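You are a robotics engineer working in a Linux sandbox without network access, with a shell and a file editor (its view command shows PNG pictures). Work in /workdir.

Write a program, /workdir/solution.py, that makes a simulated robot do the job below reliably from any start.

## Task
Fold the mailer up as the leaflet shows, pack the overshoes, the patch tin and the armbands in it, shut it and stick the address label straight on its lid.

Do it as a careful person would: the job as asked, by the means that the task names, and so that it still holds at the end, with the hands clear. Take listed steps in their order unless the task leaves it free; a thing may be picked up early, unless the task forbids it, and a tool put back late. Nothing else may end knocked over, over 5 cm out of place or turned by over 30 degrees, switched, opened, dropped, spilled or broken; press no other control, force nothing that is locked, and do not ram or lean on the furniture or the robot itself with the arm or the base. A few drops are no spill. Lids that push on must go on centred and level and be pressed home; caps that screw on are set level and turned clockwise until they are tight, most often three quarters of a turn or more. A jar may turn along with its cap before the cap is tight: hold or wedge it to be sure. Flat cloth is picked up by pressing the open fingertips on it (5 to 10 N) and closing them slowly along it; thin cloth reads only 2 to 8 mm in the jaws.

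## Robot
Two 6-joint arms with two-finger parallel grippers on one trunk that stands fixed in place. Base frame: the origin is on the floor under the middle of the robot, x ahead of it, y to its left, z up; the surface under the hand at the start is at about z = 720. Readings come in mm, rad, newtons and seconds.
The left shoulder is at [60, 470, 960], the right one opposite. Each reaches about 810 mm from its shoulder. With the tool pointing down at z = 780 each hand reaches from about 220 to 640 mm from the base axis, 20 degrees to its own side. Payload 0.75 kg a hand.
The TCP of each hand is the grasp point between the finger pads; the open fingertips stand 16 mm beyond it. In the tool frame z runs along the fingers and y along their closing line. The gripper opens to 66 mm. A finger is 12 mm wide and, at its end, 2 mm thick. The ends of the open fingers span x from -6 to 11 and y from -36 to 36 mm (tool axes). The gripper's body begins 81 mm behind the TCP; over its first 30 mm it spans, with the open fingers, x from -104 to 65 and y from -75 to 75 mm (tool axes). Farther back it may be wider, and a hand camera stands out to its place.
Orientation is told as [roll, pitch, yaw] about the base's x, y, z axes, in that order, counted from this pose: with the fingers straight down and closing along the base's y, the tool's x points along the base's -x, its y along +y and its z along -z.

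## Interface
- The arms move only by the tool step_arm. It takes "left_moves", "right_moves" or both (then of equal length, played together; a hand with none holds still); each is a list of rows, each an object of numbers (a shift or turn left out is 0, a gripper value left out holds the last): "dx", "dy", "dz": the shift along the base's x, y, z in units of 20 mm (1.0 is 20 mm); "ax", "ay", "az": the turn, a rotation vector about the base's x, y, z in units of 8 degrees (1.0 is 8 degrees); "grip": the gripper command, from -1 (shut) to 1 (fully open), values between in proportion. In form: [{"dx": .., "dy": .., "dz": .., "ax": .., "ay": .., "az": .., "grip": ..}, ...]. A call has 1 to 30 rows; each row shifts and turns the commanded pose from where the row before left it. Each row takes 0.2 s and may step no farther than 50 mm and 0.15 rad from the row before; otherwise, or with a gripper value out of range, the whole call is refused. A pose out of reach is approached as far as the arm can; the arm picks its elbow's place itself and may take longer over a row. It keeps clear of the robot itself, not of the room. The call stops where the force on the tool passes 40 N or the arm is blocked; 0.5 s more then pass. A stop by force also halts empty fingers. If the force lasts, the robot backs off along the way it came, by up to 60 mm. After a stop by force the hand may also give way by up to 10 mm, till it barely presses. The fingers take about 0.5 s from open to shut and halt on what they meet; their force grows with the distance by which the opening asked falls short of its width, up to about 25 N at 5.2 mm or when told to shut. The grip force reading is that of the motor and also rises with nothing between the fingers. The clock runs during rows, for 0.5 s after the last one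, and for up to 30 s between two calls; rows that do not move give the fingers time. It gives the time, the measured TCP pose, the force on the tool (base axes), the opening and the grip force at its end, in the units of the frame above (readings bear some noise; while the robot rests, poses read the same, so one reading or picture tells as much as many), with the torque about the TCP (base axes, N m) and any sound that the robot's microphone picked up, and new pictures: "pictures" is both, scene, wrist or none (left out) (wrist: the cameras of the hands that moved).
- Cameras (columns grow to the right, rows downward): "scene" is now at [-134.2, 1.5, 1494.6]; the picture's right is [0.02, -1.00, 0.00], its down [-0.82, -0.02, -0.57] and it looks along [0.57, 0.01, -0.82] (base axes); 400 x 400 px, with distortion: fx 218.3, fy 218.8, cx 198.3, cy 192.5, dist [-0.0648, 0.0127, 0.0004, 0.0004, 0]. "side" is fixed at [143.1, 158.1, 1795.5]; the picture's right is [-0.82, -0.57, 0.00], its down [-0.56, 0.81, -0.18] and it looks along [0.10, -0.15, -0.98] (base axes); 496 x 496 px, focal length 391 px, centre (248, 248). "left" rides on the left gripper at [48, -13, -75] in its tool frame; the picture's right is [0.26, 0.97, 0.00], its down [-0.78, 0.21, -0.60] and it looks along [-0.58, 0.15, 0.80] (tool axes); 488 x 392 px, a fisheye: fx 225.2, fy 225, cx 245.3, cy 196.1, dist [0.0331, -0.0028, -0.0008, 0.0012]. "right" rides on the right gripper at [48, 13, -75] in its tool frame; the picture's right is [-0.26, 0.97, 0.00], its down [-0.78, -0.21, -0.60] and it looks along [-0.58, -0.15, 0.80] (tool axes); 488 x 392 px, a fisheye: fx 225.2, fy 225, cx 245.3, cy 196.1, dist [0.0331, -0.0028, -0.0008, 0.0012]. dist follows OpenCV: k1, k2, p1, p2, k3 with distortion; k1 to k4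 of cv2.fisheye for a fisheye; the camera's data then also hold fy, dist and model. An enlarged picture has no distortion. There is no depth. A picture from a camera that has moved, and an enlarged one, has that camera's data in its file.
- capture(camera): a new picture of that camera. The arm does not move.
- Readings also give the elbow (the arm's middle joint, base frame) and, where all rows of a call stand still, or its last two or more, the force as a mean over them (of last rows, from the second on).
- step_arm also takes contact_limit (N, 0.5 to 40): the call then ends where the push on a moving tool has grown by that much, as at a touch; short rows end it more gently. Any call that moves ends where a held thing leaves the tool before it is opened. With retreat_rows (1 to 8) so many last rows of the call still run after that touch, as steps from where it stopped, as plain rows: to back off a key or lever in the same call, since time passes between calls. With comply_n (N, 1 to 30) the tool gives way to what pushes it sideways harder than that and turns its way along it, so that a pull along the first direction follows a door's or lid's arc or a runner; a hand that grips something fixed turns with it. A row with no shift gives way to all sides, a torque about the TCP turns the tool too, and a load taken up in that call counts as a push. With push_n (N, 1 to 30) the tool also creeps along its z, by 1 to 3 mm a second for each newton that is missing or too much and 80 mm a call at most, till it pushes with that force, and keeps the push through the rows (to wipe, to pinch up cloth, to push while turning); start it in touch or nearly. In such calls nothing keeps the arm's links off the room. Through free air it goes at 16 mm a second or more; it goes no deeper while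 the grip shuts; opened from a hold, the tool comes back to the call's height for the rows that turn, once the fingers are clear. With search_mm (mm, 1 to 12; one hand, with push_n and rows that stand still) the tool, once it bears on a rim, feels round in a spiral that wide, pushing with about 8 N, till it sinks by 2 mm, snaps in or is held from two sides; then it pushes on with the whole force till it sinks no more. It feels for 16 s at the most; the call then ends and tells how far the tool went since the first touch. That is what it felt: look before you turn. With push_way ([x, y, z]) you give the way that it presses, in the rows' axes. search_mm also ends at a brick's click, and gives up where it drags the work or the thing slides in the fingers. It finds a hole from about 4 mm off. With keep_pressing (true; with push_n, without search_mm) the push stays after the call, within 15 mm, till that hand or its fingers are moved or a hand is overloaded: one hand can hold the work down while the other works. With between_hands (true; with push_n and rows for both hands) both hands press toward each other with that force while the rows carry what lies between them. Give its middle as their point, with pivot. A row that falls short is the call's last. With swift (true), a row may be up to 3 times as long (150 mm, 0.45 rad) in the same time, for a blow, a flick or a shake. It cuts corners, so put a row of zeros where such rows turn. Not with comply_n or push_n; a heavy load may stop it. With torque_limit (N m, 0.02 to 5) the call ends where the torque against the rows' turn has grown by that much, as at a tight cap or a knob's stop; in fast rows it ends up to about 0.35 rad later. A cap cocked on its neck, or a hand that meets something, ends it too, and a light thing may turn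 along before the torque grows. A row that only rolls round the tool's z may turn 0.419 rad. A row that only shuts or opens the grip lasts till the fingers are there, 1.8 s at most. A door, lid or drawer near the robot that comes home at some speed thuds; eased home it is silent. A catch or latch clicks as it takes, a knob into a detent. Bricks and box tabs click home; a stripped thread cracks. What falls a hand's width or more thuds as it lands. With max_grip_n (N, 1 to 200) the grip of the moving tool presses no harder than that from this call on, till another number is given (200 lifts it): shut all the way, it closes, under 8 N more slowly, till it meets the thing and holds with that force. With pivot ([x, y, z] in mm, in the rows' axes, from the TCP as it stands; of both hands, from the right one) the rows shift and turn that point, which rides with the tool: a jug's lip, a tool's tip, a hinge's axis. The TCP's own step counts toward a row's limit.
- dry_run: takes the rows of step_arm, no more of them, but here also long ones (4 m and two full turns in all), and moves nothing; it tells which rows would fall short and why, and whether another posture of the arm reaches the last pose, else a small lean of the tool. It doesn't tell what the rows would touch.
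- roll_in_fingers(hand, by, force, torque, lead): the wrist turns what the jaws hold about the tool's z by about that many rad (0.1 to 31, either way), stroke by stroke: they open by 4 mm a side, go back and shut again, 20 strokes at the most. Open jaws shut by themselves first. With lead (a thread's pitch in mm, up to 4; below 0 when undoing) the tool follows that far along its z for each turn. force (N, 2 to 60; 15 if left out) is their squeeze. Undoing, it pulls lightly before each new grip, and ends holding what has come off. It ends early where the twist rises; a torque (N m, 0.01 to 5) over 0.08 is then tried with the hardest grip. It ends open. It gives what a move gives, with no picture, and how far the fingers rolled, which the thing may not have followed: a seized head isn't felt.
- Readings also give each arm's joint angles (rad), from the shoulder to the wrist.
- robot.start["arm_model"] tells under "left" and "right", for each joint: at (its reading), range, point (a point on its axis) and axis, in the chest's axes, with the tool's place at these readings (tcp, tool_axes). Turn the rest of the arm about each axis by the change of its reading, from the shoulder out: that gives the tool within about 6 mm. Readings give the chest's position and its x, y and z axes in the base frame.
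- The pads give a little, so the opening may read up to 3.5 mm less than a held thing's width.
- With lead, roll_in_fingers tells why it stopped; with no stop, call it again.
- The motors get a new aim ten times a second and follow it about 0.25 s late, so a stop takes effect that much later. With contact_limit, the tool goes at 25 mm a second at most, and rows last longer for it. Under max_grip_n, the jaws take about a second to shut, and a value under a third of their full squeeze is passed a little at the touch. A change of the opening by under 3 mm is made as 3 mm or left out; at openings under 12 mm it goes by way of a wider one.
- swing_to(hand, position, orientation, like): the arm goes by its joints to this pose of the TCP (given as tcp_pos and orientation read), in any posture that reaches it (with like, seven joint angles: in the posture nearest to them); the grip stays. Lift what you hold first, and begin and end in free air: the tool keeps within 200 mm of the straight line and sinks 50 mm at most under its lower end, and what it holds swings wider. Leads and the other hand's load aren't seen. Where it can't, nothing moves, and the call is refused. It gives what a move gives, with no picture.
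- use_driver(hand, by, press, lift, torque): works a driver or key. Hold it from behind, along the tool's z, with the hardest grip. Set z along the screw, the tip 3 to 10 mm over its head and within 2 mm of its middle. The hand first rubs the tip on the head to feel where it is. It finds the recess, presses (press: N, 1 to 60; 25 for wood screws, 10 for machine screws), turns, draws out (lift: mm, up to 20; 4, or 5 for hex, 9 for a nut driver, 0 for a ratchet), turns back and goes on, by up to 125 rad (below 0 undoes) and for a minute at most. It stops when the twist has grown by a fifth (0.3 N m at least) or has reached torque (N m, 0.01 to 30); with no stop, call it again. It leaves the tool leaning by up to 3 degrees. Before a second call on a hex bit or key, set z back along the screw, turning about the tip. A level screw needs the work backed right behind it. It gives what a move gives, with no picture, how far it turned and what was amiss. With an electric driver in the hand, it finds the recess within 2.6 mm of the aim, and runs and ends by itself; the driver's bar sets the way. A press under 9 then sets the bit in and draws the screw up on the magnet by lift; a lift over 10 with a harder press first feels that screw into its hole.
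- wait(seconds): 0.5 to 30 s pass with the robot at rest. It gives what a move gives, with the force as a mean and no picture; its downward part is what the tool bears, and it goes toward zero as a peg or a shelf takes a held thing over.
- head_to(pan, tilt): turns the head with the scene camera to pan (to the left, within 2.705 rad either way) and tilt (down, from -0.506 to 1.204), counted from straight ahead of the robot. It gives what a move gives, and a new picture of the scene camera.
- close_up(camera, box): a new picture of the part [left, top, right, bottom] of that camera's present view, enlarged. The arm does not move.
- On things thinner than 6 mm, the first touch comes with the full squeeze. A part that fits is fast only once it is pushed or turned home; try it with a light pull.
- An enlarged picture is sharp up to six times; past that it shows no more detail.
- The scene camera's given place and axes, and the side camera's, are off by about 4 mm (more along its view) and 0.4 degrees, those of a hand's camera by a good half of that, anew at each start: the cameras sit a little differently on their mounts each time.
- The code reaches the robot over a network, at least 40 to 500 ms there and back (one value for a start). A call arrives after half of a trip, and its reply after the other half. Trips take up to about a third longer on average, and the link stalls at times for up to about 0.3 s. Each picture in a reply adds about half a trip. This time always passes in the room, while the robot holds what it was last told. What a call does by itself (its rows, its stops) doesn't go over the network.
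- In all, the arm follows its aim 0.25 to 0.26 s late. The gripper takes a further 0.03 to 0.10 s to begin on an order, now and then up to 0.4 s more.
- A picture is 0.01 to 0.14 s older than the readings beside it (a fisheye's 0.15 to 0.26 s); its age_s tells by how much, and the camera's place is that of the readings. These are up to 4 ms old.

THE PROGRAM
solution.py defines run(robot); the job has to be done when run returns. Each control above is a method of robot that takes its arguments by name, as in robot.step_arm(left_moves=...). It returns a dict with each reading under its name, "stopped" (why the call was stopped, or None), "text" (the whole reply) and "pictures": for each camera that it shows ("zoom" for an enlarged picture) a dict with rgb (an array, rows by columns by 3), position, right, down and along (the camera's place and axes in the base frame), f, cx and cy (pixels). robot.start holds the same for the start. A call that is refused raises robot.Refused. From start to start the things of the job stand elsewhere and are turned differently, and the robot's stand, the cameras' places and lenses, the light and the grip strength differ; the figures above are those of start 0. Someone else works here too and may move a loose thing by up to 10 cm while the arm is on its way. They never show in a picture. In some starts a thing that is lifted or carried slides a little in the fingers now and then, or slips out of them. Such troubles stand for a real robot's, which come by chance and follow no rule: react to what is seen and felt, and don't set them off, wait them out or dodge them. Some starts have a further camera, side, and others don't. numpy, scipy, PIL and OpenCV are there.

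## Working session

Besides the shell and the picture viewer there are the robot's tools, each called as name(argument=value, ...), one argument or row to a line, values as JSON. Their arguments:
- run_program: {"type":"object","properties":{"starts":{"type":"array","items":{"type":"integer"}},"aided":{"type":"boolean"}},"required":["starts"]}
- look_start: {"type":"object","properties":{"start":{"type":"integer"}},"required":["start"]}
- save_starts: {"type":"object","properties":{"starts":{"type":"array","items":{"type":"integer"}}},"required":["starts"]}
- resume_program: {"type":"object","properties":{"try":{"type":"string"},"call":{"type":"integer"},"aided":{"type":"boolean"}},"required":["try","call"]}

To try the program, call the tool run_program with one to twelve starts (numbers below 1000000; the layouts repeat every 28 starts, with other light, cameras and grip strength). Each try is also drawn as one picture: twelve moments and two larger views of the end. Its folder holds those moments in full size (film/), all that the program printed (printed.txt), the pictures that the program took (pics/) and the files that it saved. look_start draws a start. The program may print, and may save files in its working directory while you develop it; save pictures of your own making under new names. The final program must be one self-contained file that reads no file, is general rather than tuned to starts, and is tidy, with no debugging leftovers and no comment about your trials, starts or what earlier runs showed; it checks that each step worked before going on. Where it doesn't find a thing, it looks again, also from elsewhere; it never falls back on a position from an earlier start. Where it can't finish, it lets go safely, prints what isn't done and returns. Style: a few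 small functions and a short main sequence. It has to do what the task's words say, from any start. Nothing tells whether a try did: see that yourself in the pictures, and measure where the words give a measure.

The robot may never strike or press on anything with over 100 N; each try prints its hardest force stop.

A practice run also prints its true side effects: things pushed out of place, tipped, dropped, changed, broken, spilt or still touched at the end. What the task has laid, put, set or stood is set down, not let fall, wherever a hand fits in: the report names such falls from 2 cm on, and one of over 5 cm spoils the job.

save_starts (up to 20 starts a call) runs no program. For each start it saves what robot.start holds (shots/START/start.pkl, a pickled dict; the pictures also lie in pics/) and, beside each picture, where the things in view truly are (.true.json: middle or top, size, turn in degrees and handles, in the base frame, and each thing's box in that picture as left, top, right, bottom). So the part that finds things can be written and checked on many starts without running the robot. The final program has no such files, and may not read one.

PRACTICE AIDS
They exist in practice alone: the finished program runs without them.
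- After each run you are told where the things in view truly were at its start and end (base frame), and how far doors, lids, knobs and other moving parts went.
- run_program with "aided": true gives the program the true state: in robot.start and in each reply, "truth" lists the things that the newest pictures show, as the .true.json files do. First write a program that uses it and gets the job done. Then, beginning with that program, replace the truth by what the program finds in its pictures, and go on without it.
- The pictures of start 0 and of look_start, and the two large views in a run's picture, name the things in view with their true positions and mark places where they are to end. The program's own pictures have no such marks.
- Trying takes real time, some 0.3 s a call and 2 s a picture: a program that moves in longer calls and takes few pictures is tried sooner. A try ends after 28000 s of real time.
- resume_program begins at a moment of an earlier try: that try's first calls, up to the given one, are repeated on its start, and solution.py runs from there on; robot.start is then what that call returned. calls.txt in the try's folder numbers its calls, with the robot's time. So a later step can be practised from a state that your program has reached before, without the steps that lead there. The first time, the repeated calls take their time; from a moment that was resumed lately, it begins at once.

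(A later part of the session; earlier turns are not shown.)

run_program(
  starts=[131,132,133,134,135,136,137,138,139,156,157,173],
)

```text
start 131: the program ran to its end; ended at 1288 s after 602 calls; force stops 0; side effects: none; picture: runs/103_start131/film.png
truly, at the start (base frame, mm): mailer middle [250.0, 48.0, 721.0], turned -95.0 degrees; overshoes middle [507.0, 448.0, 737.0], turned -9.0 degrees; mailer inside top [254.0, 48.0, 723.0], turned -95.0 degrees; patch tin middle [407.0, 449.0, 737.0], turned -93.0 degrees; armbands middle [330.0, 464.0, 737.0], turned -88.0 degrees; address label middle [311.0, -262.0, 795.0], turned -105.0 degrees; mailer back wall middle [335.0, 41.0, 721.0], turned to -0.0 degrees (shut 90.0, open 0.0); mailer right back ear middle [324.0, -72.0, 721.0], turned to 0.0 degrees (shut 90.0, open 0.0); mailer right outer wall middle [239.0, -77.0, 721.0], turned to -0.0 degrees (shut 90.0, open 0.0); mailer front wall middle [165.0, 55.0, 721.0], turned to -0.0 degrees (shut 90.0, open 0.0); mailer lid middle [418.0, 34.0, 721.0], turned to -0.0 degrees (shut 90.0, open 0.0); mailer right wall top middle [236.0, -111.0, 721.0], turned to 0.0 degrees (shut 90.0, open 0.0); mailer left back ear middle [343.0, 155.0, 721.0], turned to 0.0 degrees (shut 90.0, open 0.0); mailer right lid wing middle [410.0, -71.0, 721.0], turned to 0.0 degrees (shut 90.0, open 0.0); mailer right front ear middle [156.0, -58.0, 721.0], turned to -0.0 degrees (shut 90.0, open 0.0); mailer left outer wall middle [260.0, 173.0, 721.0], turned to -0.0 degrees (shut 90.0, open 0.0)
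truly, at the end (base frame, mm): mailer middle [392.0, 17.0, 721.0], turned -92.0 degrees; overshoes middle [399.0, -13.0, 731.0], turned 177.0 degrees; mailer inside top [396.0, 17.0, 723.0], turned -92.0 degrees; patch tin middle [396.0, -14.0, 748.0], turned -157.0 degrees; armbands middle [397.0, 48.0, 731.0], turned 172.0 degrees; address label middle [395.0, -3.0, 784.0], turned -92.0 degrees; small order board middle [422.0, 453.0, 724.0], turned -93.0 degrees; label feeder middle [353.0, -273.0, 757.0], turned -105.0 degrees
truly, parts that move: mailer back wall turns from 90 (shut) to 0 (open) degrees: -0 at the start, -0 to 145.2 on the way, 91 at the end; mailer right back ear turns from 90 (shut) to 0 (open) degrees: 0 at the start, -7.3 to 150.6 on the way, 89.5 at the end; mailer right outer wall turns from 90 (shut) to 0 (open) degrees: -0 at the start, -0 to 90.5 on the way, 89.6 at the end; mailer front wall turns from 90 (shut) to 0 (open) degrees: -0 at the start, -0 to 89.8 on the way, 89.4 at the end; mailer lid turns from 90 (shut) to 0 (open) degrees: -0 at the start, -3.1 to 91.5 on the way, 91.5 at the end; mailer right wall top turns from 90 (shut) to 0 (open) degrees: 0 at the start, -0.1 to 99.4 on the way, 82.9 at the end; mailer left back ear turns from 90 (shut) to 0 (open) degrees: 0 at the start, -20.4 to 152.3 on the way, 89.5 at the end; mailer right lid wing turns from 90 (shut) to 0 (open) degrees: 0 at the start, 0 to 155.1 on the way, 90.6 at the end
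The mailer is folded, packed, shut and labelled.

start 132: the program ran to its end; ended at 1225 s after 611 calls; force stops 0; side effects: none; picture: runs/103_start132/film.png
truly, at the start (base frame, mm): mailer middle [302.0, -63.0, 721.0], turned -109.0 degrees; overshoes middle [413.0, 260.0, 737.0], turned -152.0 degrees; mailer inside top [306.0, -64.0, 723.0], turned -109.0 degrees; patch tin middle [494.0, 320.0, 737.0], turned 124.0 degrees; armbands middle [564.0, 354.0, 737.0], turned 129.0 degrees; address label middle [402.0, -432.0, 795.0], turned -129.0 degrees; small order board middle [484.0, 307.0, 724.0], turned 124.0 degrees; mailer left inner wall middle [367.0, 120.0, 721.0], turned to 0.0 degrees (shut 90.0, open 0.0); mailer front wall middle [222.0, -35.0, 721.0], turned to -0.0 degrees (shut 90.0, open 0.0); mailer right outer wall middle [261.0, -181.0, 721.0], turned to -0.0 degrees (shut 90.0, open 0.0); mailer right front ear middle [186.0, -143.0, 721.0], turned to -0.0 degrees (shut 90.0, open 0.0); mailer left wall top middle [355.0, 88.0, 721.0], turned to 0.0 degrees (shut 90.0, open 0.0); mailer back wall middle [383.0, -91.0, 721.0], turned to -0.0 degrees (shut 90.0, open 0.0); mailer right wall top middle [250.0, -214.0, 721.0], turned to 0.0 degrees (shut 90.0, open 0.0); mailer right back ear middle [344.0, -198.0, 721.0], turned to 0.0 degrees (shut 90.0, open 0.0); mailer right inner wall middle [238.0, -246.0, 721.0], turned to 0.0 degrees (shut 90.0, open 0.0)
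truly, at the end (base frame, mm): mailer middle [375.0, 4.0, 721.0], turned -90.0 degrees; overshoes middle [382.0, -24.0, 731.0], turned -179.0 degrees; mailer inside top [379.0, 4.0, 723.0], turned -90.0 degrees; patch tin middle [384.0, -24.0, 748.0], turned 124.0 degrees; armbands middle [384.0, 35.0, 731.0], turned 178.0 degrees; address label middle [380.0, -16.0, 784.0], turned -90.0 degrees; label feeder middle [435.0, -459.0, 757.0], turned -130.0 degrees; small order board middle [484.0, 307.0, 724.0], turned 124.0 degrees
truly, parts that move: mailer left inner wall turns from 90 (shut) to 0 (open) degrees: 0 at the start, 0 to 101 on the way, 95.4 at the end; mailer front wall turns from 90 (shut) to 0 (open) degrees: -0 at the start, -0 to 90 on the way, 89.4 at the end; mailer right outer wall turns from 90 (shut) to 0 (open) degrees: -0 at the start, -0 to 90.5 on the way, 89.6 at the end; mailer right front ear turns from 90 (shut) to 0 (open) degrees: -0 at the start, -0 to 158.8 on the way, 89.5 at the end; mailer left wall top turns from 90 (shut) to 0 (open) degrees: 0 at the start, 0 to 93.4 on the way, 84 at the end; mailer back wall turns from 90 (shut) to 0 (open) degrees: -0 at the start, -0 to 144.7 on the way, 91 at the end; mailer right wall top turns from 90 (shut) to 0 (open) degrees: 0 at the start, 0 to 99.5 on the way, 82.7 at the end; mailer right back ear turns from 90 (shut) to 0 (open) degrees: 0 at the start, -7.5 to 153.6 on the way, 89.5 at the end
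The mailer is folded, packed, shut and labelled.

start 133: the program ran to its end; ended at 1277 s after 601 calls; force stops 0; side effects: none; picture: runs/103_start133/film.png
truly, at the start (base frame, mm): mailer middle [319.0, -119.0, 721.0], turned -103.0 degrees; overshoes middle [512.0, 261.0, 737.0], turned -46.0 degrees; mailer inside top [323.0, -120.0, 723.0], turned -103.0 degrees; patch tin middle [433.0, 322.0, 737.0], turned -130.0 degrees; armbands middle [379.0, 380.0, 737.0], turned -125.0 degrees; address label middle [456.0, -407.0, 795.0], turned -68.0 degrees; mailer back wall middle [403.0, -138.0, 721.0], turned to -0.0 degrees (shut 90.0, open 0.0); mailer left back ear middle [427.0, -27.0, 721.0], turned to 0.0 degrees (shut 90.0, open 0.0); mailer lid middle [484.0, -157.0, 721.0], turned to -0.0 degrees (shut 90.0, open 0.0); mailer left lid wing middle [508.0, -55.0, 721.0], turned to 0.0 degrees (shut 90.0, open 0.0); mailer left outer wall middle [347.0, 3.0, 721.0], turned to -0.0 degrees (shut 90.0, open 0.0); mailer left wall top middle [355.0, 37.0, 721.0], turned to 0.0 degrees (shut 90.0, open 0.0); mailer right back ear middle [376.0, -249.0, 721.0], turned to 0.0 degrees (shut 90.0, open 0.0); mailer front wall middle [236.0, -100.0, 721.0], turned to 0.0 degrees (shut 90.0, open 0.0); mailer right lid wing middle [461.0, -260.0, 721.0], turned to 0.0 degrees (shut 90.0, open 0.0); mailer tuck flap middle [562.0, -175.0, 721.0], turned to -0.0 degrees (shut 90.0, open 0.0)
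truly, at the end (base frame, mm): mailer middle [381.0, 2.0, 721.0], turned -90.0 degrees; overshoes middle [386.0, -27.0, 731.0], turned 178.0 degrees; mailer inside top [385.0, 2.0, 723.0], turned -90.0 degrees; patch tin middle [388.0, -28.0, 748.0], turned -160.0 degrees; armbands middle [392.0, 32.0, 731.0], turned 180.0 degrees; address label middle [385.0, -19.0, 784.0], turned -91.0 degrees; label feeder middle [495.0, -390.0, 757.0], turned -68.0 degrees; small order board middle [447.0, 316.0, 724.0], turned -130.0 degrees
truly, parts that move: mailer back wall turns from 90 (shut) to 0 (open) degrees: -0 at the start, -0 to 144.3 on the way, 91 at the end; mailer left back ear turns from 90 (shut) to 0 (open) degrees: 0 at the start, -18.3 to 151.6 on the way, 89.5 at the end; mailer lid turns from 90 (shut) to 0 (open) degrees: -0 at the start, -3.2 to 91.5 on the way, 91.5 at the end; mailer left lid wing turns from 90 (shut) to 0 (open) degrees: 0 at the start, -19.6 to 153.4 on the way, 89.6 at the end; mailer left outer wall turns from 90 (shut) to 0 (open) degrees: -0 at the start, -0 to 93.3 on the way, 89.6 at the end; mailer left wall top turns from 90 (shut) to 0 (open) degrees: 0 at the start, 0 to 92.8 on the way, 81.7 at the end; mailer right back ear turns from 90 (shut) to 0 (open) degrees: 0 at the start, -6.9 to 149.7 on the way, 89.5 at the end; mailer front wall turns from 90 (shut) to 0 (open) degrees: 0 at the start, 0 to 89.9 on the way, 89.4 at the end
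The mailer is folded, packed, shut and labelled.

start 134: the program ran to its end; ended at 1179 s after 602 calls; force stops 0; side effects: none; picture: runs/103_start134/film.png
truly, at the start (base frame, mm): mailer middle [331.0, 53.0, 721.0], turned -96.0 degrees; overshoes middle [395.0, 439.0, 737.0], turned 136.0 degrees; mailer inside top [335.0, 52.0, 723.0], turned -96.0 degrees; patch tin middle [476.0, 380.0, 737.0], turned 52.0 degrees; armbands middle [531.0, 324.0, 737.0], turned 57.0 degrees; address label middle [437.0, -248.0, 795.0], turned -100.0 degrees; mailer left inner wall middle [352.0, 246.0, 721.0], turned to 0.0 degrees (shut 90.0, open 0.0); mailer left wall top middle [348.0, 212.0, 721.0], turned to 0.0 degrees (shut 90.0, open 0.0); mailer left outer wall middle [344.0, 177.0, 721.0], turned to -0.0 degrees (shut 90.0, open 0.0); mailer left front ear middle [259.0, 175.0, 721.0], turned to -0.0 degrees (shut 90.0, open 0.0); small order board middle [461.0, 386.0, 724.0], turned 52.0 degrees; mailer left back ear middle [427.0, 157.0, 721.0], turned to 0.0 degrees (shut 90.0, open 0.0); mailer left lid wing middle [511.0, 139.0, 721.0], turned to 0.0 degrees (shut 90.0, open 0.0); mailer front wall middle [246.0, 62.0, 721.0], turned to 0.0 degrees (shut 90.0, open 0.0); mailer right front ear middle [235.0, -51.0, 721.0], turned to -0.0 degrees (shut 90.0, open 0.0); mailer right outer wall middle [317.0, -72.0, 721.0], turned to -0.0 degrees (shut 90.0, open 0.0)
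truly, at the end (base frame, mm): mailer middle [384.0, 10.0, 721.0], turned -92.0 degrees; overshoes middle [389.0, -14.0, 731.0], turned 1.0 degrees; mailer inside top [388.0, 9.0, 723.0], turned -92.0 degrees; patch tin middle [389.0, -19.0, 748.0], turned -6.0 degrees; armbands middle [389.0, 43.0, 731.0], turned -2.0 degrees; address label middle [389.0, -10.0, 784.0], turned -93.0 degrees; small order board middle [461.0, 386.0, 724.0], turned 52.0 degrees; label feeder middle [480.0, -255.0, 757.0], turned -100.0 degrees
truly, parts that move: mailer left inner wall turns from 90 (shut) to 0 (open) degrees: 0 at the start, 0 to 109.1 on the way, 96.4 at the end; mailer left wall top turns from 90 (shut) to 0 (open) degrees: 0 at the start, 0 to 98.3 on the way, 82.9 at the end; mailer left outer wall turns from 90 (shut) to 0 (open) degrees: -0 at the start, -0 to 91 on the way, 89.6 at the end; mailer left front ear turns from 90 (shut) to 0 (open) degrees: -0 at the start, -0 to 161.9 on the way, 89.5 at the end; mailer left back ear turns from 90 (shut) to 0 (open) degrees: 0 at the start, -19 to 152 on the way, 89.5 at the end; mailer left lid wing turns from 90 (shut) to 0 (open) degrees: 0 at the start, -19.5 to 152.5 on the way, 89.1 at the end; mailer front wall turns from 90 (shut) to 0 (open) degrees: 0 at the start, -0.1 to 90.6 on the way, 89.4 at the end; mailer right front ear turns from 90 (shut) to 0 (open) degrees: -0 at the start, -0 to 161.1 on the way, 89.5 at the end
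Trying to pack the patch tin: the patch tin has been moved.
The mailer is folded, packed, shut and labelled.

start 135: the program ran to its end; ended at 1176 s after 599 calls; force stops 0; side effects: none; picture: runs/103_start135/film.png
truly, at the start (base frame, mm): mailer middle [251.0, 26.0, 721.0], turned -105.0 degrees; overshoes middle [385.0, 550.0, 737.0], turned 101.0 degrees; mailer inside top [255.0, 25.0, 723.0], turned -105.0 degrees; patch tin middle [419.0, 456.0, 737.0], turned 17.0 degrees; armbands middle [433.0, 379.0, 737.0], turned 22.0 degrees; address label middle [367.0, -271.0, 795.0], turned -77.0 degrees; mailer back wall middle [334.0, 4.0, 721.0], turned to -0.0 degrees (shut 90.0, open 0.0); mailer left back ear middle [362.0, 114.0, 721.0], turned to 0.0 degrees (shut 90.0, open 0.0); mailer right back ear middle [302.0, -106.0, 721.0], turned to 0.0 degrees (shut 90.0, open 0.0); mailer front wall middle [169.0, 49.0, 721.0], turned to -0.0 degrees (shut 90.0, open 0.0); mailer lid middle [415.0, -18.0, 721.0], turned to -0.0 degrees (shut 90.0, open 0.0); mailer left outer wall middle [284.0, 147.0, 721.0], turned to -0.0 degrees (shut 90.0, open 0.0); mailer right outer wall middle [218.0, -94.0, 721.0], turned to -0.0 degrees (shut 90.0, open 0.0); mailer left wall top middle [293.0, 181.0, 721.0], turned to 0.0 degrees (shut 90.0, open 0.0); mailer left lid wing middle [442.0, 83.0, 721.0], turned to 0.0 degrees (shut 90.0, open 0.0); mailer left front ear middle [200.0, 158.0, 721.0], turned to -0.0 degrees (shut 90.0, open 0.0)
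truly, at the end (base frame, mm): mailer middle [394.0, 23.0, 721.0], turned -92.0 degrees; overshoes middle [398.0, -4.0, 731.0], turned -3.0 degrees; patch tin middle [398.0, -6.0, 748.0], turned -49.0 degrees; armbands middle [398.0, 58.0, 731.0], turned 178.0 degrees; address label middle [396.0, 3.0, 784.0], turned -91.0 degrees; small order board middle [410.0, 469.0, 724.0], turned 17.0 degrees; label feeder middle [409.0, -260.0, 757.0], turned -78.0 degrees
truly, parts that move: mailer back wall turns from 90 (shut) to 0 (open) degrees: -0 at the start, -0 to 143.7 on the way, 91 at the end; mailer left back ear turns from 90 (shut) to 0 (open) degrees: 0 at the start, -16.6 to 152.8 on the way, 89.5 at the end; mailer right back ear turns from 90 (shut) to 0 (open) degrees: 0 at the start, -4.6 to 147 on the way, 89.5 at the end; mailer front wall turns from 90 (shut) to 0 (open) degrees: -0 at the start, -0 to 89.9 on the way, 89.4 at the end; mailer lid turns from 90 (shut) to 0 (open) degrees: -0 at the start, -3.1 to 91.5 on the way, 91.5 at the end; mailer left outer wall turns from 90 (shut) to 0 (open) degrees: -0 at the start, -0 to 93.7 on the way, 89.6 at the end; mailer right outer wall turns from 90 (shut) to 0 (open) degrees: -0 at the start, -0 to 90.5 on the way, 89.6 at the end; mailer left wall top turns from 90 (shut) to 0 (open) degrees: 0 at the start, 0 to 92 on the way, 80.8 at the end
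The mailer is folded, packed, shut and labelled.

start 136: the program ran to its end; ended at 1212 s after 596 calls; force stops 0; side effects: none; picture: runs/103_start136/film.png
truly, at the start (base frame, mm): mailer middle [281.0, 0.0, 721.0], turned -87.0 degrees; overshoes middle [562.0, 356.0, 737.0], turned -33.0 degrees; mailer inside top [285.0, 0.0, 723.0], turned -87.0 degrees; patch tin middle [471.0, 397.0, 737.0], turned -117.0 degrees; armbands middle [406.0, 441.0, 737.0], turned -112.0 degrees; address label middle [352.0, -295.0, 795.0], turned -118.0 degrees; mailer back wall middle [366.0, 5.0, 721.0], turned to -0.0 degrees (shut 90.0, open 0.0); mailer lid middle [450.0, 10.0, 721.0], turned to -0.0 degrees (shut 90.0, open 0.0); mailer right back ear middle [372.0, -109.0, 721.0], turned to 0.0 degrees (shut 90.0, open 0.0); mailer left back ear middle [358.0, 118.0, 721.0], turned to 0.0 degrees (shut 90.0, open 0.0); mailer right outer wall middle [288.0, -125.0, 721.0], turned to -0.0 degrees (shut 90.0, open 0.0); mailer right lid wing middle [457.0, -95.0, 721.0], turned to 0.0 degrees (shut 90.0, open 0.0); mailer left outer wall middle [274.0, 125.0, 721.0], turned to -0.0 degrees (shut 90.0, open 0.0); mailer left lid wing middle [444.0, 115.0, 721.0], turned to 0.0 degrees (shut 90.0, open 0.0); mailer front wall middle [196.0, -5.0, 721.0], turned to 0.0 degrees (shut 90.0, open 0.0); mailer right wall top middle [290.0, -160.0, 721.0], turned to 0.0 degrees (shut 90.0, open 0.0)
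truly, at the end (base frame, mm): mailer middle [371.0, 17.0, 721.0], turned -87.0 degrees; overshoes middle [375.0, -8.0, 731.0], turned 2.0 degrees; mailer inside top [375.0, 17.0, 723.0], turned -87.0 degrees; patch tin middle [376.0, -12.0, 748.0], turned -151.0 degrees; armbands middle [371.0, 50.0, 731.0], turned 180.0 degrees; address label middle [375.0, -4.0, 784.0], turned -88.0 degrees; label feeder middle [390.0, -315.0, 757.0], turned -118.0 degrees; small order board middle [486.0, 394.0, 724.0], turned -117.0 degrees
truly, parts that move: mailer back wall turns from 90 (shut) to 0 (open) degrees: -0 at the start, -0 to 144.4 on the way, 91 at the end; mailer lid turns from 90 (shut) to 0 (open) degrees: -0 at the start, -3.3 to 91.5 on the way, 91.5 at the end; mailer right back ear turns from 90 (shut) to 0 (open) degrees: 0 at the start, -6.3 to 153.1 on the way, 89.5 at the end; mailer left back ear turns from 90 (shut) to 0 (open) degrees: 0 at the start, -18.3 to 151.1 on the way, 89.5 at the end; mailer right outer wall turns from 90 (shut) to 0 (open) degrees: -0 at the start, -0 to 90.8 on the way, 89.6 at the end; mailer right lid wing turns from 90 (shut) to 0 (open) degrees: 0 at the start, -0.1 to 157 on the way, 91.6 at the end; mailer left outer wall turns from 90 (shut) to 0 (open) degrees: -0 at the start, -0 to 92.5 on the way, 89.6 at the end; mailer left lid wing turns from 90 (shut) to 0 (open) degrees: 0 at the start, -19.4 to 154.9 on the way, 90.1 at the end
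The mailer is folded, packed, shut and labelled.

start 137: the program ran to its end; ended at 1246 s after 613 calls; force stops 0; side effects: none; picture: runs/103_start137/film.png
truly, at the start (base frame, mm): mailer middle [279.0, 100.0, 721.0], turned -53.0 degrees; overshoes middle [428.0, 486.0, 737.0], turned 3.0 degrees; mailer inside top [282.0, 102.0, 723.0], turned -53.0 degrees; patch tin middle [330.0, 466.0, 737.0], turned -81.0 degrees; armbands middle [251.0, 463.0, 737.0], turned -76.0 degrees; address label middle [390.0, -278.0, 795.0], turned -51.0 degrees; small order board middle [344.0, 473.0, 724.0], turned -81.0 degrees; mailer right front ear middle [281.0, -42.0, 721.0], turned to -0.0 degrees (shut 90.0, open 0.0); mailer right outer wall middle [354.0, 0.0, 721.0], turned to -0.0 degrees (shut 90.0, open 0.0); mailer front wall middle [211.0, 48.0, 721.0], turned to 0.0 degrees (shut 90.0, open 0.0); mailer right wall top middle [375.0, -27.0, 721.0], turned to 0.0 degrees (shut 90.0, open 0.0); mailer right inner wall middle [396.0, -55.0, 721.0], turned to 0.0 degrees (shut 90.0, open 0.0); mailer right back ear middle [415.0, 60.0, 721.0], turned to 0.0 degrees (shut 90.0, open 0.0); mailer back wall middle [347.0, 152.0, 721.0], turned to -0.0 degrees (shut 90.0, open 0.0); mailer left lid wing middle [350.0, 286.0, 721.0], turned to 0.0 degrees (shut 90.0, open 0.0); mailer left front ear middle [143.0, 139.0, 721.0], turned to -0.0 degrees (shut 90.0, open 0.0)
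truly, at the end (base frame, mm): mailer middle [375.0, 38.0, 721.0], turned -91.0 degrees; overshoes middle [379.0, 12.0, 731.0], turned 179.0 degrees; patch tin middle [384.0, 5.0, 748.0], turned -175.0 degrees; armbands middle [380.0, 68.0, 731.0], turned 176.0 degrees; address label middle [379.0, 20.0, 784.0], turned -90.0 degrees; small order board middle [344.0, 473.0, 724.0], turned -81.0 degrees; label feeder middle [423.0, -251.0, 757.0], turned -52.0 degrees
truly, parts that move: mailer right front ear turns from 90 (shut) to 0 (open) degrees: -0 at the start, -0 to 161.8 on the way, 89.5 at the end; mailer right outer wall turns from 90 (shut) to 0 (open) degrees: -0 at the start, -0 to 91 on the way, 89.6 at the end; mailer front wall turns from 90 (shut) to 0 (open) degrees: 0 at the start, 0 to 89.9 on the way, 89.3 at the end; mailer right wall top turns from 90 (shut) to 0 (open) degrees: 0 at the start, 0 to 99.4 on the way, 81.5 at the end; mailer right inner wall turns from 90 (shut) to 0 (open) degrees: 0 at the start, -0.1 to 105.5 on the way, 97.8 at the end; mailer right back ear turns from 90 (shut) to 0 (open) degrees: 0 at the start, -6.7 to 149.2 on the way, 89.5 at the end; mailer back wall turns from 90 (shut) to 0 (open) degrees: -0 at the start, -0 to 144.5 on the way, 91.1 at the end; mailer left lid wing turns from 90 (shut) to 0 (open) degrees: 0 at the start, -19.7 to 156.1 on the way, 90.9 at the end
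The mailer is folded, packed, shut and labelled.

start 138: the program ran to its end; ended at 1379 s after 598 calls; force stops 0; side effects: none; picture: runs/103_start138/film.png
truly, at the start (base frame, mm): mailer middle [273.0, 14.0, 721.0], turned -62.0 degrees; overshoes middle [466.0, 433.0, 737.0], turned 6.0 degrees; mailer inside top [277.0, 15.0, 723.0], turned -62.0 degrees; patch tin middle [369.0, 408.0, 737.0], turned -78.0 degrees; armbands middle [291.0, 401.0, 737.0], turned -73.0 degrees; address label middle [391.0, -356.0, 795.0], turned -97.0 degrees; mailer back wall middle [349.0, 53.0, 721.0], turned to -0.0 degrees (shut 90.0, open 0.0); mailer right back ear middle [400.0, -48.0, 721.0], turned to 0.0 degrees (shut 90.0, open 0.0); mailer lid middle [423.0, 92.0, 721.0], turned to -0.0 degrees (shut 90.0, open 0.0); mailer right outer wall middle [331.0, -97.0, 721.0], turned to -0.0 degrees (shut 90.0, open 0.0); mailer right lid wing middle [472.0, -1.0, 721.0], turned to 0.0 degrees (shut 90.0, open 0.0); mailer right wall top middle [347.0, -128.0, 721.0], turned to 0.0 degrees (shut 90.0, open 0.0); mailer left back ear middle [295.0, 153.0, 721.0], turned to 0.0 degrees (shut 90.0, open 0.0); mailer front wall middle [198.0, -26.0, 721.0], turned to 0.0 degrees (shut 90.0, open 0.0); mailer left lid wing middle [375.0, 185.0, 721.0], turned to 0.0 degrees (shut 90.0, open 0.0); mailer right inner wall middle [363.0, -158.0, 721.0], turned to 0.0 degrees (shut 90.0, open 0.0)
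truly, at the end (base frame, mm): mailer middle [365.0, 15.0, 721.0], turned -88.0 degrees; overshoes middle [371.0, -10.0, 731.0], turned -176.0 degrees; mailer inside top [369.0, 15.0, 723.0], turned -88.0 degrees; patch tin middle [373.0, -14.0, 748.0], turned -136.0 degrees; armbands middle [367.0, 49.0, 731.0], turned -178.0 degrees; address label middle [370.0, -6.0, 784.0], turned -88.0 degrees; small order board middle [383.0, 416.0, 724.0], turned -78.0 degrees; label feeder middle [434.0, -360.0, 757.0], turned -97.0 degrees
truly, parts that move: mailer back wall turns from 90 (shut) to 0 (open) degrees: -0 at the start, -0 to 144.2 on the way, 91.1 at the end; mailer right back ear turns from 90 (shut) to 0 (open) degrees: 0 at the start, -6.5 to 148.3 on the way, 89.5 at the end; mailer lid turns from 90 (shut) to 0 (open) degrees: -0 at the start, -3.2 to 91.5 on the way, 91.4 at the end; mailer right outer wall turns from 90 (shut) to 0 (open) degrees: -0 at the start, -0 to 90.5 on the way, 89.6 at the end; mailer right lid wing turns from 90 (shut) to 0 (open) degrees: 0 at the start, 0 to 153.7 on the way, 90.1 at the end; mailer right wall top turns from 90 (shut) to 0 (open) degrees: 0 at the start, 0 to 99.4 on the way, 80.9 at the end; mailer left back ear turns from 90 (shut) to 0 (open) degrees: 0 at the start, -18 to 152.1 on the way, 89.5 at the end; mailer front wall turns from 90 (shut) to 0 (open) degrees: 0 at the start, 0 to 91 on the way, 89.3 at the end
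The mailer is folded, packed, shut and labelled.

start 139: the program ran to its end; ended at 1170 s after 624 calls; force stops 0; side effects: none; picture: runs/103_start139/film.png
truly, at the start (base frame, mm): mailer middle [290.0, 171.0, 721.0], turned -113.0 degrees; overshoes middle [305.0, 523.0, 737.0], turned 177.0 degrees; mailer inside top [293.0, 169.0, 723.0], turned -113.0 degrees; patch tin middle [404.0, 534.0, 737.0], turned 93.0 degrees; armbands middle [483.0, 529.0, 737.0], turned 98.0 degrees; address label middle [396.0, -241.0, 795.0], turned -63.0 degrees; mailer left inner wall middle [366.0, 349.0, 721.0], turned to 0.0 degrees (shut 90.0, open 0.0); small order board middle [390.0, 528.0, 724.0], turned 93.0 degrees; mailer left wall top middle [352.0, 318.0, 721.0], turned to 0.0 degrees (shut 90.0, open 0.0); mailer right back ear middle [323.0, 33.0, 721.0], turned to 0.0 degrees (shut 90.0, open 0.0); mailer right wall top middle [227.0, 23.0, 721.0], turned to 0.0 degrees (shut 90.0, open 0.0); mailer right outer wall middle [241.0, 55.0, 721.0], turned to -0.0 degrees (shut 90.0, open 0.0); mailer right inner wall middle [214.0, -8.0, 721.0], turned to 0.0 degrees (shut 90.0, open 0.0); mailer left outer wall middle [339.0, 286.0, 721.0], turned to -0.0 degrees (shut 90.0, open 0.0); mailer right lid wing middle [405.0, 7.0, 721.0], turned to 0.0 degrees (shut 90.0, open 0.0); mailer left front ear middle [257.0, 308.0, 721.0], turned to -0.0 degrees (shut 90.0, open 0.0)
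truly, at the end (base frame, mm): mailer middle [393.0, 45.0, 721.0], turned -91.0 degrees; overshoes middle [397.0, 17.0, 731.0], turned -1.0 degrees; mailer inside top [397.0, 45.0, 723.0], turned -91.0 degrees; patch tin middle [395.0, 15.0, 748.0], turned 2.0 degrees; armbands middle [398.0, 76.0, 731.0], turned -1.0 degrees; address label middle [398.0, 27.0, 784.0], turned -91.0 degrees; small order board middle [390.0, 528.0, 724.0], turned 93.0 degrees; label feeder middle [434.0, -222.0, 757.0], turned -63.0 degrees
truly, parts that move: mailer left inner wall turns from 90 (shut) to 0 (open) degrees: 0 at the start, -0.1 to 101.1 on the way, 94.7 at the end; mailer left wall top turns from 90 (shut) to 0 (open) degrees: 0 at the start, 0 to 98.6 on the way, 84.6 at the end; mailer right back ear turns from 90 (shut) to 0 (open) degrees: 0 at the start, -6.7 to 148.9 on the way, 89.5 at the end; mailer right wall top turns from 90 (shut) to 0 (open) degrees: 0 at the start, 0 to 99.4 on the way, 83.1 at the end; mailer right outer wall turns from 90 (shut) to 0 (open) degrees: -0 at the start, -0 to 90.9 on the way, 89.6 at the end; mailer right inner wall turns from 90 (shut) to 0 (open) degrees: 0 at the start, -0.1 to 99 on the way, 96.2 at the end; mailer left outer wall turns from 90 (shut) to 0 (open) degrees: -0 at the start, -0 to 90.9 on the way, 89.6 at the end; mailer right lid wing turns from 90 (shut) to 0 (open) degrees: 0 at the start, -0.2 to 152.8 on the way, 89.1 at the end
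The mailer is folded, packed, shut and labelled.

start 156: the program ran to its end; ended at 1216 s after 605 calls; force stops 0; side effects: none; picture: runs/103_start156/film.png
truly, at the start (base frame, mm): mailer middle [269.0, -24.0, 721.0], turned -122.0 degrees; overshoes middle [357.0, 317.0, 737.0], turned -155.0 degrees; mailer inside top [273.0, -26.0, 723.0], turned -122.0 degrees; patch tin middle [440.0, 373.0, 737.0], turned 121.0 degrees; armbands middle [512.0, 404.0, 737.0], turned 126.0 degrees; address label middle [359.0, -361.0, 795.0], turned -84.0 degrees; mailer back wall middle [342.0, -69.0, 721.0], turned to -0.0 degrees (shut 90.0, open 0.0); mailer lid middle [413.0, -114.0, 721.0], turned to -0.0 degrees (shut 90.0, open 0.0); mailer left back ear middle [401.0, 28.0, 721.0], turned to 0.0 degrees (shut 90.0, open 0.0); mailer left lid wing middle [469.0, -25.0, 721.0], turned to 0.0 degrees (shut 90.0, open 0.0); mailer right back ear middle [280.0, -165.0, 721.0], turned to 0.0 degrees (shut 90.0, open 0.0); mailer left outer wall middle [336.0, 82.0, 721.0], turned to -0.0 degrees (shut 90.0, open 0.0); mailer right lid wing middle [357.0, -203.0, 721.0], turned to 0.0 degrees (shut 90.0, open 0.0); mailer left wall top middle [354.0, 112.0, 721.0], turned to 0.0 degrees (shut 90.0, open 0.0); mailer right outer wall middle [203.0, -130.0, 721.0], turned to -0.0 degrees (shut 90.0, open 0.0); mailer tuck flap middle [481.0, -156.0, 721.0], turned to -0.0 degrees (shut 90.0, open 0.0)
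truly, at the end (base frame, mm): mailer middle [389.0, 10.0, 721.0], turned -92.0 degrees; overshoes middle [391.0, -14.0, 731.0], turned -2.0 degrees; mailer inside top [393.0, 10.0, 723.0], turned -92.0 degrees; patch tin middle [389.0, -17.0, 748.0], turned 88.0 degrees; armbands middle [392.0, 46.0, 731.0], turned -2.0 degrees; address label middle [393.0, -10.0, 784.0], turned -92.0 degrees; label feeder middle [401.0, -356.0, 757.0], turned -85.0 degrees; small order board middle [430.0, 361.0, 724.0], turned 121.0 degrees
truly, parts that move: mailer back wall turns from 90 (shut) to 0 (open) degrees: -0 at the start, -0 to 142.6 on the way, 91.1 at the end; mailer lid turns from 90 (shut) to 0 (open) degrees: -0 at the start, -3.3 to 91.5 on the way, 91.5 at the end; mailer left back ear turns from 90 (shut) to 0 (open) degrees: 0 at the start, -13.5 to 152.1 on the way, 89.5 at the end; mailer left lid wing turns from 90 (shut) to 0 (open) degrees: 0 at the start, -17.6 to 156.2 on the way, 91.1 at the end; mailer right back ear turns from 90 (shut) to 0 (open) degrees: 0 at the start, -0.8 to 150.9 on the way, 89.5 at the end; mailer left outer wall turns from 90 (shut) to 0 (open) degrees: -0 at the start, -0 to 92 on the way, 89.6 at the end; mailer right lid wing turns from 90 (shut) to 0 (open) degrees: 0 at the start, -0.3 to 151.9 on the way, 89.1 at the end; mailer left wall top turns from 90 (shut) to 0 (open) degrees: 0 at the start, 0 to 98.1 on the way, 81.1 at the end
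Trying to pack the armbands: the hand does not see the armbands.
The mailer is folded, packed, shut and labelled.

start 157: the program ran to its end; ended at 1237 s after 595 calls; force stops 0; side effects: none; picture: runs/103_start157/film.png
truly, at the start (base frame, mm): mailer middle [283.0, 107.0, 721.0], turned -68.0 degrees; overshoes middle [519.0, 463.0, 737.0], turned -37.0 degrees; mailer inside top [287.0, 108.0, 723.0], turned -68.0 degrees; patch tin middle [431.0, 510.0, 737.0], turned -121.0 degrees; armbands middle [369.0, 560.0, 737.0], turned -116.0 degrees; address label middle [376.0, -263.0, 795.0], turned -73.0 degrees; mailer right outer wall middle [330.0, -9.0, 721.0], turned to -0.0 degrees (shut 90.0, open 0.0); mailer right front ear middle [248.0, -30.0, 721.0], turned to -0.0 degrees (shut 90.0, open 0.0); mailer right wall top middle [343.0, -41.0, 721.0], turned to 0.0 degrees (shut 90.0, open 0.0); mailer front wall middle [204.0, 75.0, 721.0], turned to 0.0 degrees (shut 90.0, open 0.0); mailer right inner wall middle [356.0, -73.0, 721.0], turned to 0.0 degrees (shut 90.0, open 0.0); mailer right back ear middle [404.0, 33.0, 721.0], turned to 0.0 degrees (shut 90.0, open 0.0); mailer back wall middle [363.0, 139.0, 721.0], turned to -0.0 degrees (shut 90.0, open 0.0); mailer left lid wing middle [402.0, 268.0, 721.0], turned to 0.0 degrees (shut 90.0, open 0.0); mailer left back ear middle [319.0, 244.0, 721.0], turned to 0.0 degrees (shut 90.0, open 0.0); mailer right lid wing middle [480.0, 72.0, 721.0], turned to 0.0 degrees (shut 90.0, open 0.0)
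truly, at the end (base frame, mm): mailer middle [391.0, 23.0, 721.0], turned -88.0 degrees; overshoes middle [396.0, -4.0, 731.0], turned -176.0 degrees; mailer inside top [395.0, 23.0, 723.0], turned -88.0 degrees; patch tin middle [410.0, -1.0, 748.0], turned -140.0 degrees; armbands middle [397.0, 59.0, 731.0], turned -2.0 degrees; address label middle [376.0, -263.0, 795.0], turned -73.0 degrees; small order board middle [446.0, 507.0, 724.0], turned -121.0 degrees; label feeder middle [418.0, -251.0, 757.0], turned -73.0 degrees
truly, parts that move: mailer right outer wall turns from 90 (shut) to 0 (open) degrees: -0 at the start, -0 to 90.6 on the way, 89.6 at the end; mailer right front ear turns from 90 (shut) to 0 (open) degrees: -0 at the start, -0 to 162.9 on the way, 89.5 at the end; mailer right wall top turns from 90 (shut) to 0 (open) degrees: 0 at the start, 0 to 99.4 on the way, 82.5 at the end; mailer front wall turns from 90 (shut) to 0 (open) degrees: 0 at the start, 0 to 91.2 on the way, 90.6 at the end; mailer right inner wall turns from 90 (shut) to 0 (open) degrees: 0 at the start, -0.1 to 100.2 on the way, 96.8 at the end; mailer right back ear turns from 90 (shut) to 0 (open) degrees: 0 at the start, -6.8 to 151.1 on the way, 89.5 at the end; mailer back wall turns from 90 (shut) to 0 (open) degrees: -0 at the start, -0 to 144.5 on the way, 91.1 at the end; mailer left lid wing turns from 90 (shut) to 0 (open) degrees: 0 at the start, -20.2 to 151.7 on the way, 88.5 at the end
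Trying to pack the patch tin: the hand does not see the patch tin.
Trying to shut the lid: the lid crease stands at only 57 degrees.
Trying to shut the lid: the left hand has missed the side wall.
Trying to shut the lid: the lid crease stands at only 60 degrees.
Trying to shut the lid: the lid crease stands at only 60 degrees.
Stopped: it did not work in four tries. Not done: shut the lid; take the label; lay the label on the lid; press the label on; see that the lid stays shut; see that the label is straight.

start 173: the program ran to its end; ended at 1314 s after 596 calls; force stops 0; side effects: none; picture: runs/103_start173/film.png
truly, at the start (base frame, mm): mailer middle [305.0, 122.0, 721.0], turned -89.0 degrees; overshoes middle [486.0, 478.0, 737.0], turned 6.0 degrees; mailer inside top [309.0, 122.0, 723.0], turned -89.0 degrees; patch tin middle [389.0, 452.0, 737.0], turned -78.0 degrees; armbands middle [311.0, 446.0, 737.0], turned -73.0 degrees; address label middle [408.0, -204.0, 795.0], turned -87.0 degrees; mailer right outer wall middle [307.0, -3.0, 721.0], turned to -0.0 degrees (shut 90.0, open 0.0); mailer right front ear middle [223.0, 7.0, 721.0], turned to -0.0 degrees (shut 90.0, open 0.0); mailer right wall top middle [308.0, -38.0, 721.0], turned to 0.0 degrees (shut 90.0, open 0.0); mailer front wall middle [220.0, 121.0, 721.0], turned to 0.0 degrees (shut 90.0, open 0.0); mailer right back ear middle [391.0, 9.0, 721.0], turned to 0.0 degrees (shut 90.0, open 0.0); mailer right inner wall middle [308.0, -72.0, 721.0], turned to 0.0 degrees (shut 90.0, open 0.0); mailer back wall middle [391.0, 123.0, 721.0], turned to -0.0 degrees (shut 90.0, open 0.0); mailer right lid wing middle [477.0, 19.0, 721.0], turned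 to 0.0 degrees (shut 90.0, open 0.0); mailer lid middle [475.0, 124.0, 721.0], turned to -0.0 degrees (shut 90.0, open 0.0); mailer left front ear middle [220.0, 234.0, 721.0], turned to -0.0 degrees (shut 90.0, open 0.0)
truly, at the end (base frame, mm): mailer middle [382.0, 59.0, 721.0], turned -93.0 degrees; overshoes middle [383.0, 33.0, 731.0], turned 177.0 degrees; patch tin middle [386.0, 29.0, 748.0], turned -172.0 degrees; armbands middle [387.0, 89.0, 731.0], turned 177.0 degrees; address label middle [383.0, 37.0, 784.0], turned -93.0 degrees; small order board middle [403.0, 460.0, 724.0], turned -78.0 degrees; label feeder middle [451.0, -201.0, 757.0], turned -87.0 degrees
truly, parts that move: mailer right outer wall turns from 90 (shut) to 0 (open) degrees: -0 at the start, -0 to 90.7 on the way, 89.6 at the end; mailer right front ear turns from 90 (shut) to 0 (open) degrees: -0 at the start, -0.5 to 159.5 on the way, 89.5 at the end; mailer right wall top turns from 90 (shut) to 0 (open) degrees: 0 at the start, 0 to 99.4 on the way, 82.5 at the end; mailer front wall turns from 90 (shut) to 0 (open) degrees: 0 at the start, 0 to 89.8 on the way, 89.4 at the end; mailer right back ear turns from 90 (shut) to 0 (open) degrees: 0 at the start, -6.8 to 149.2 on the way, 89.5 at the end; mailer right inner wall turns from 90 (shut) to 0 (open) degrees: 0 at the start, 0 to 98.8 on the way, 96.8 at the end; mailer back wall turns from 90 (shut) to 0 (open) degrees: -0 at the start, -0 to 144.4 on the way, 91 at the end; mailer right lid wing turns from 90 (shut) to 0 (open) degrees: 0 at the start, 0 to 157 on the way, 91.9 at the end
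The mailer is folded, packed, shut and labelled.
```

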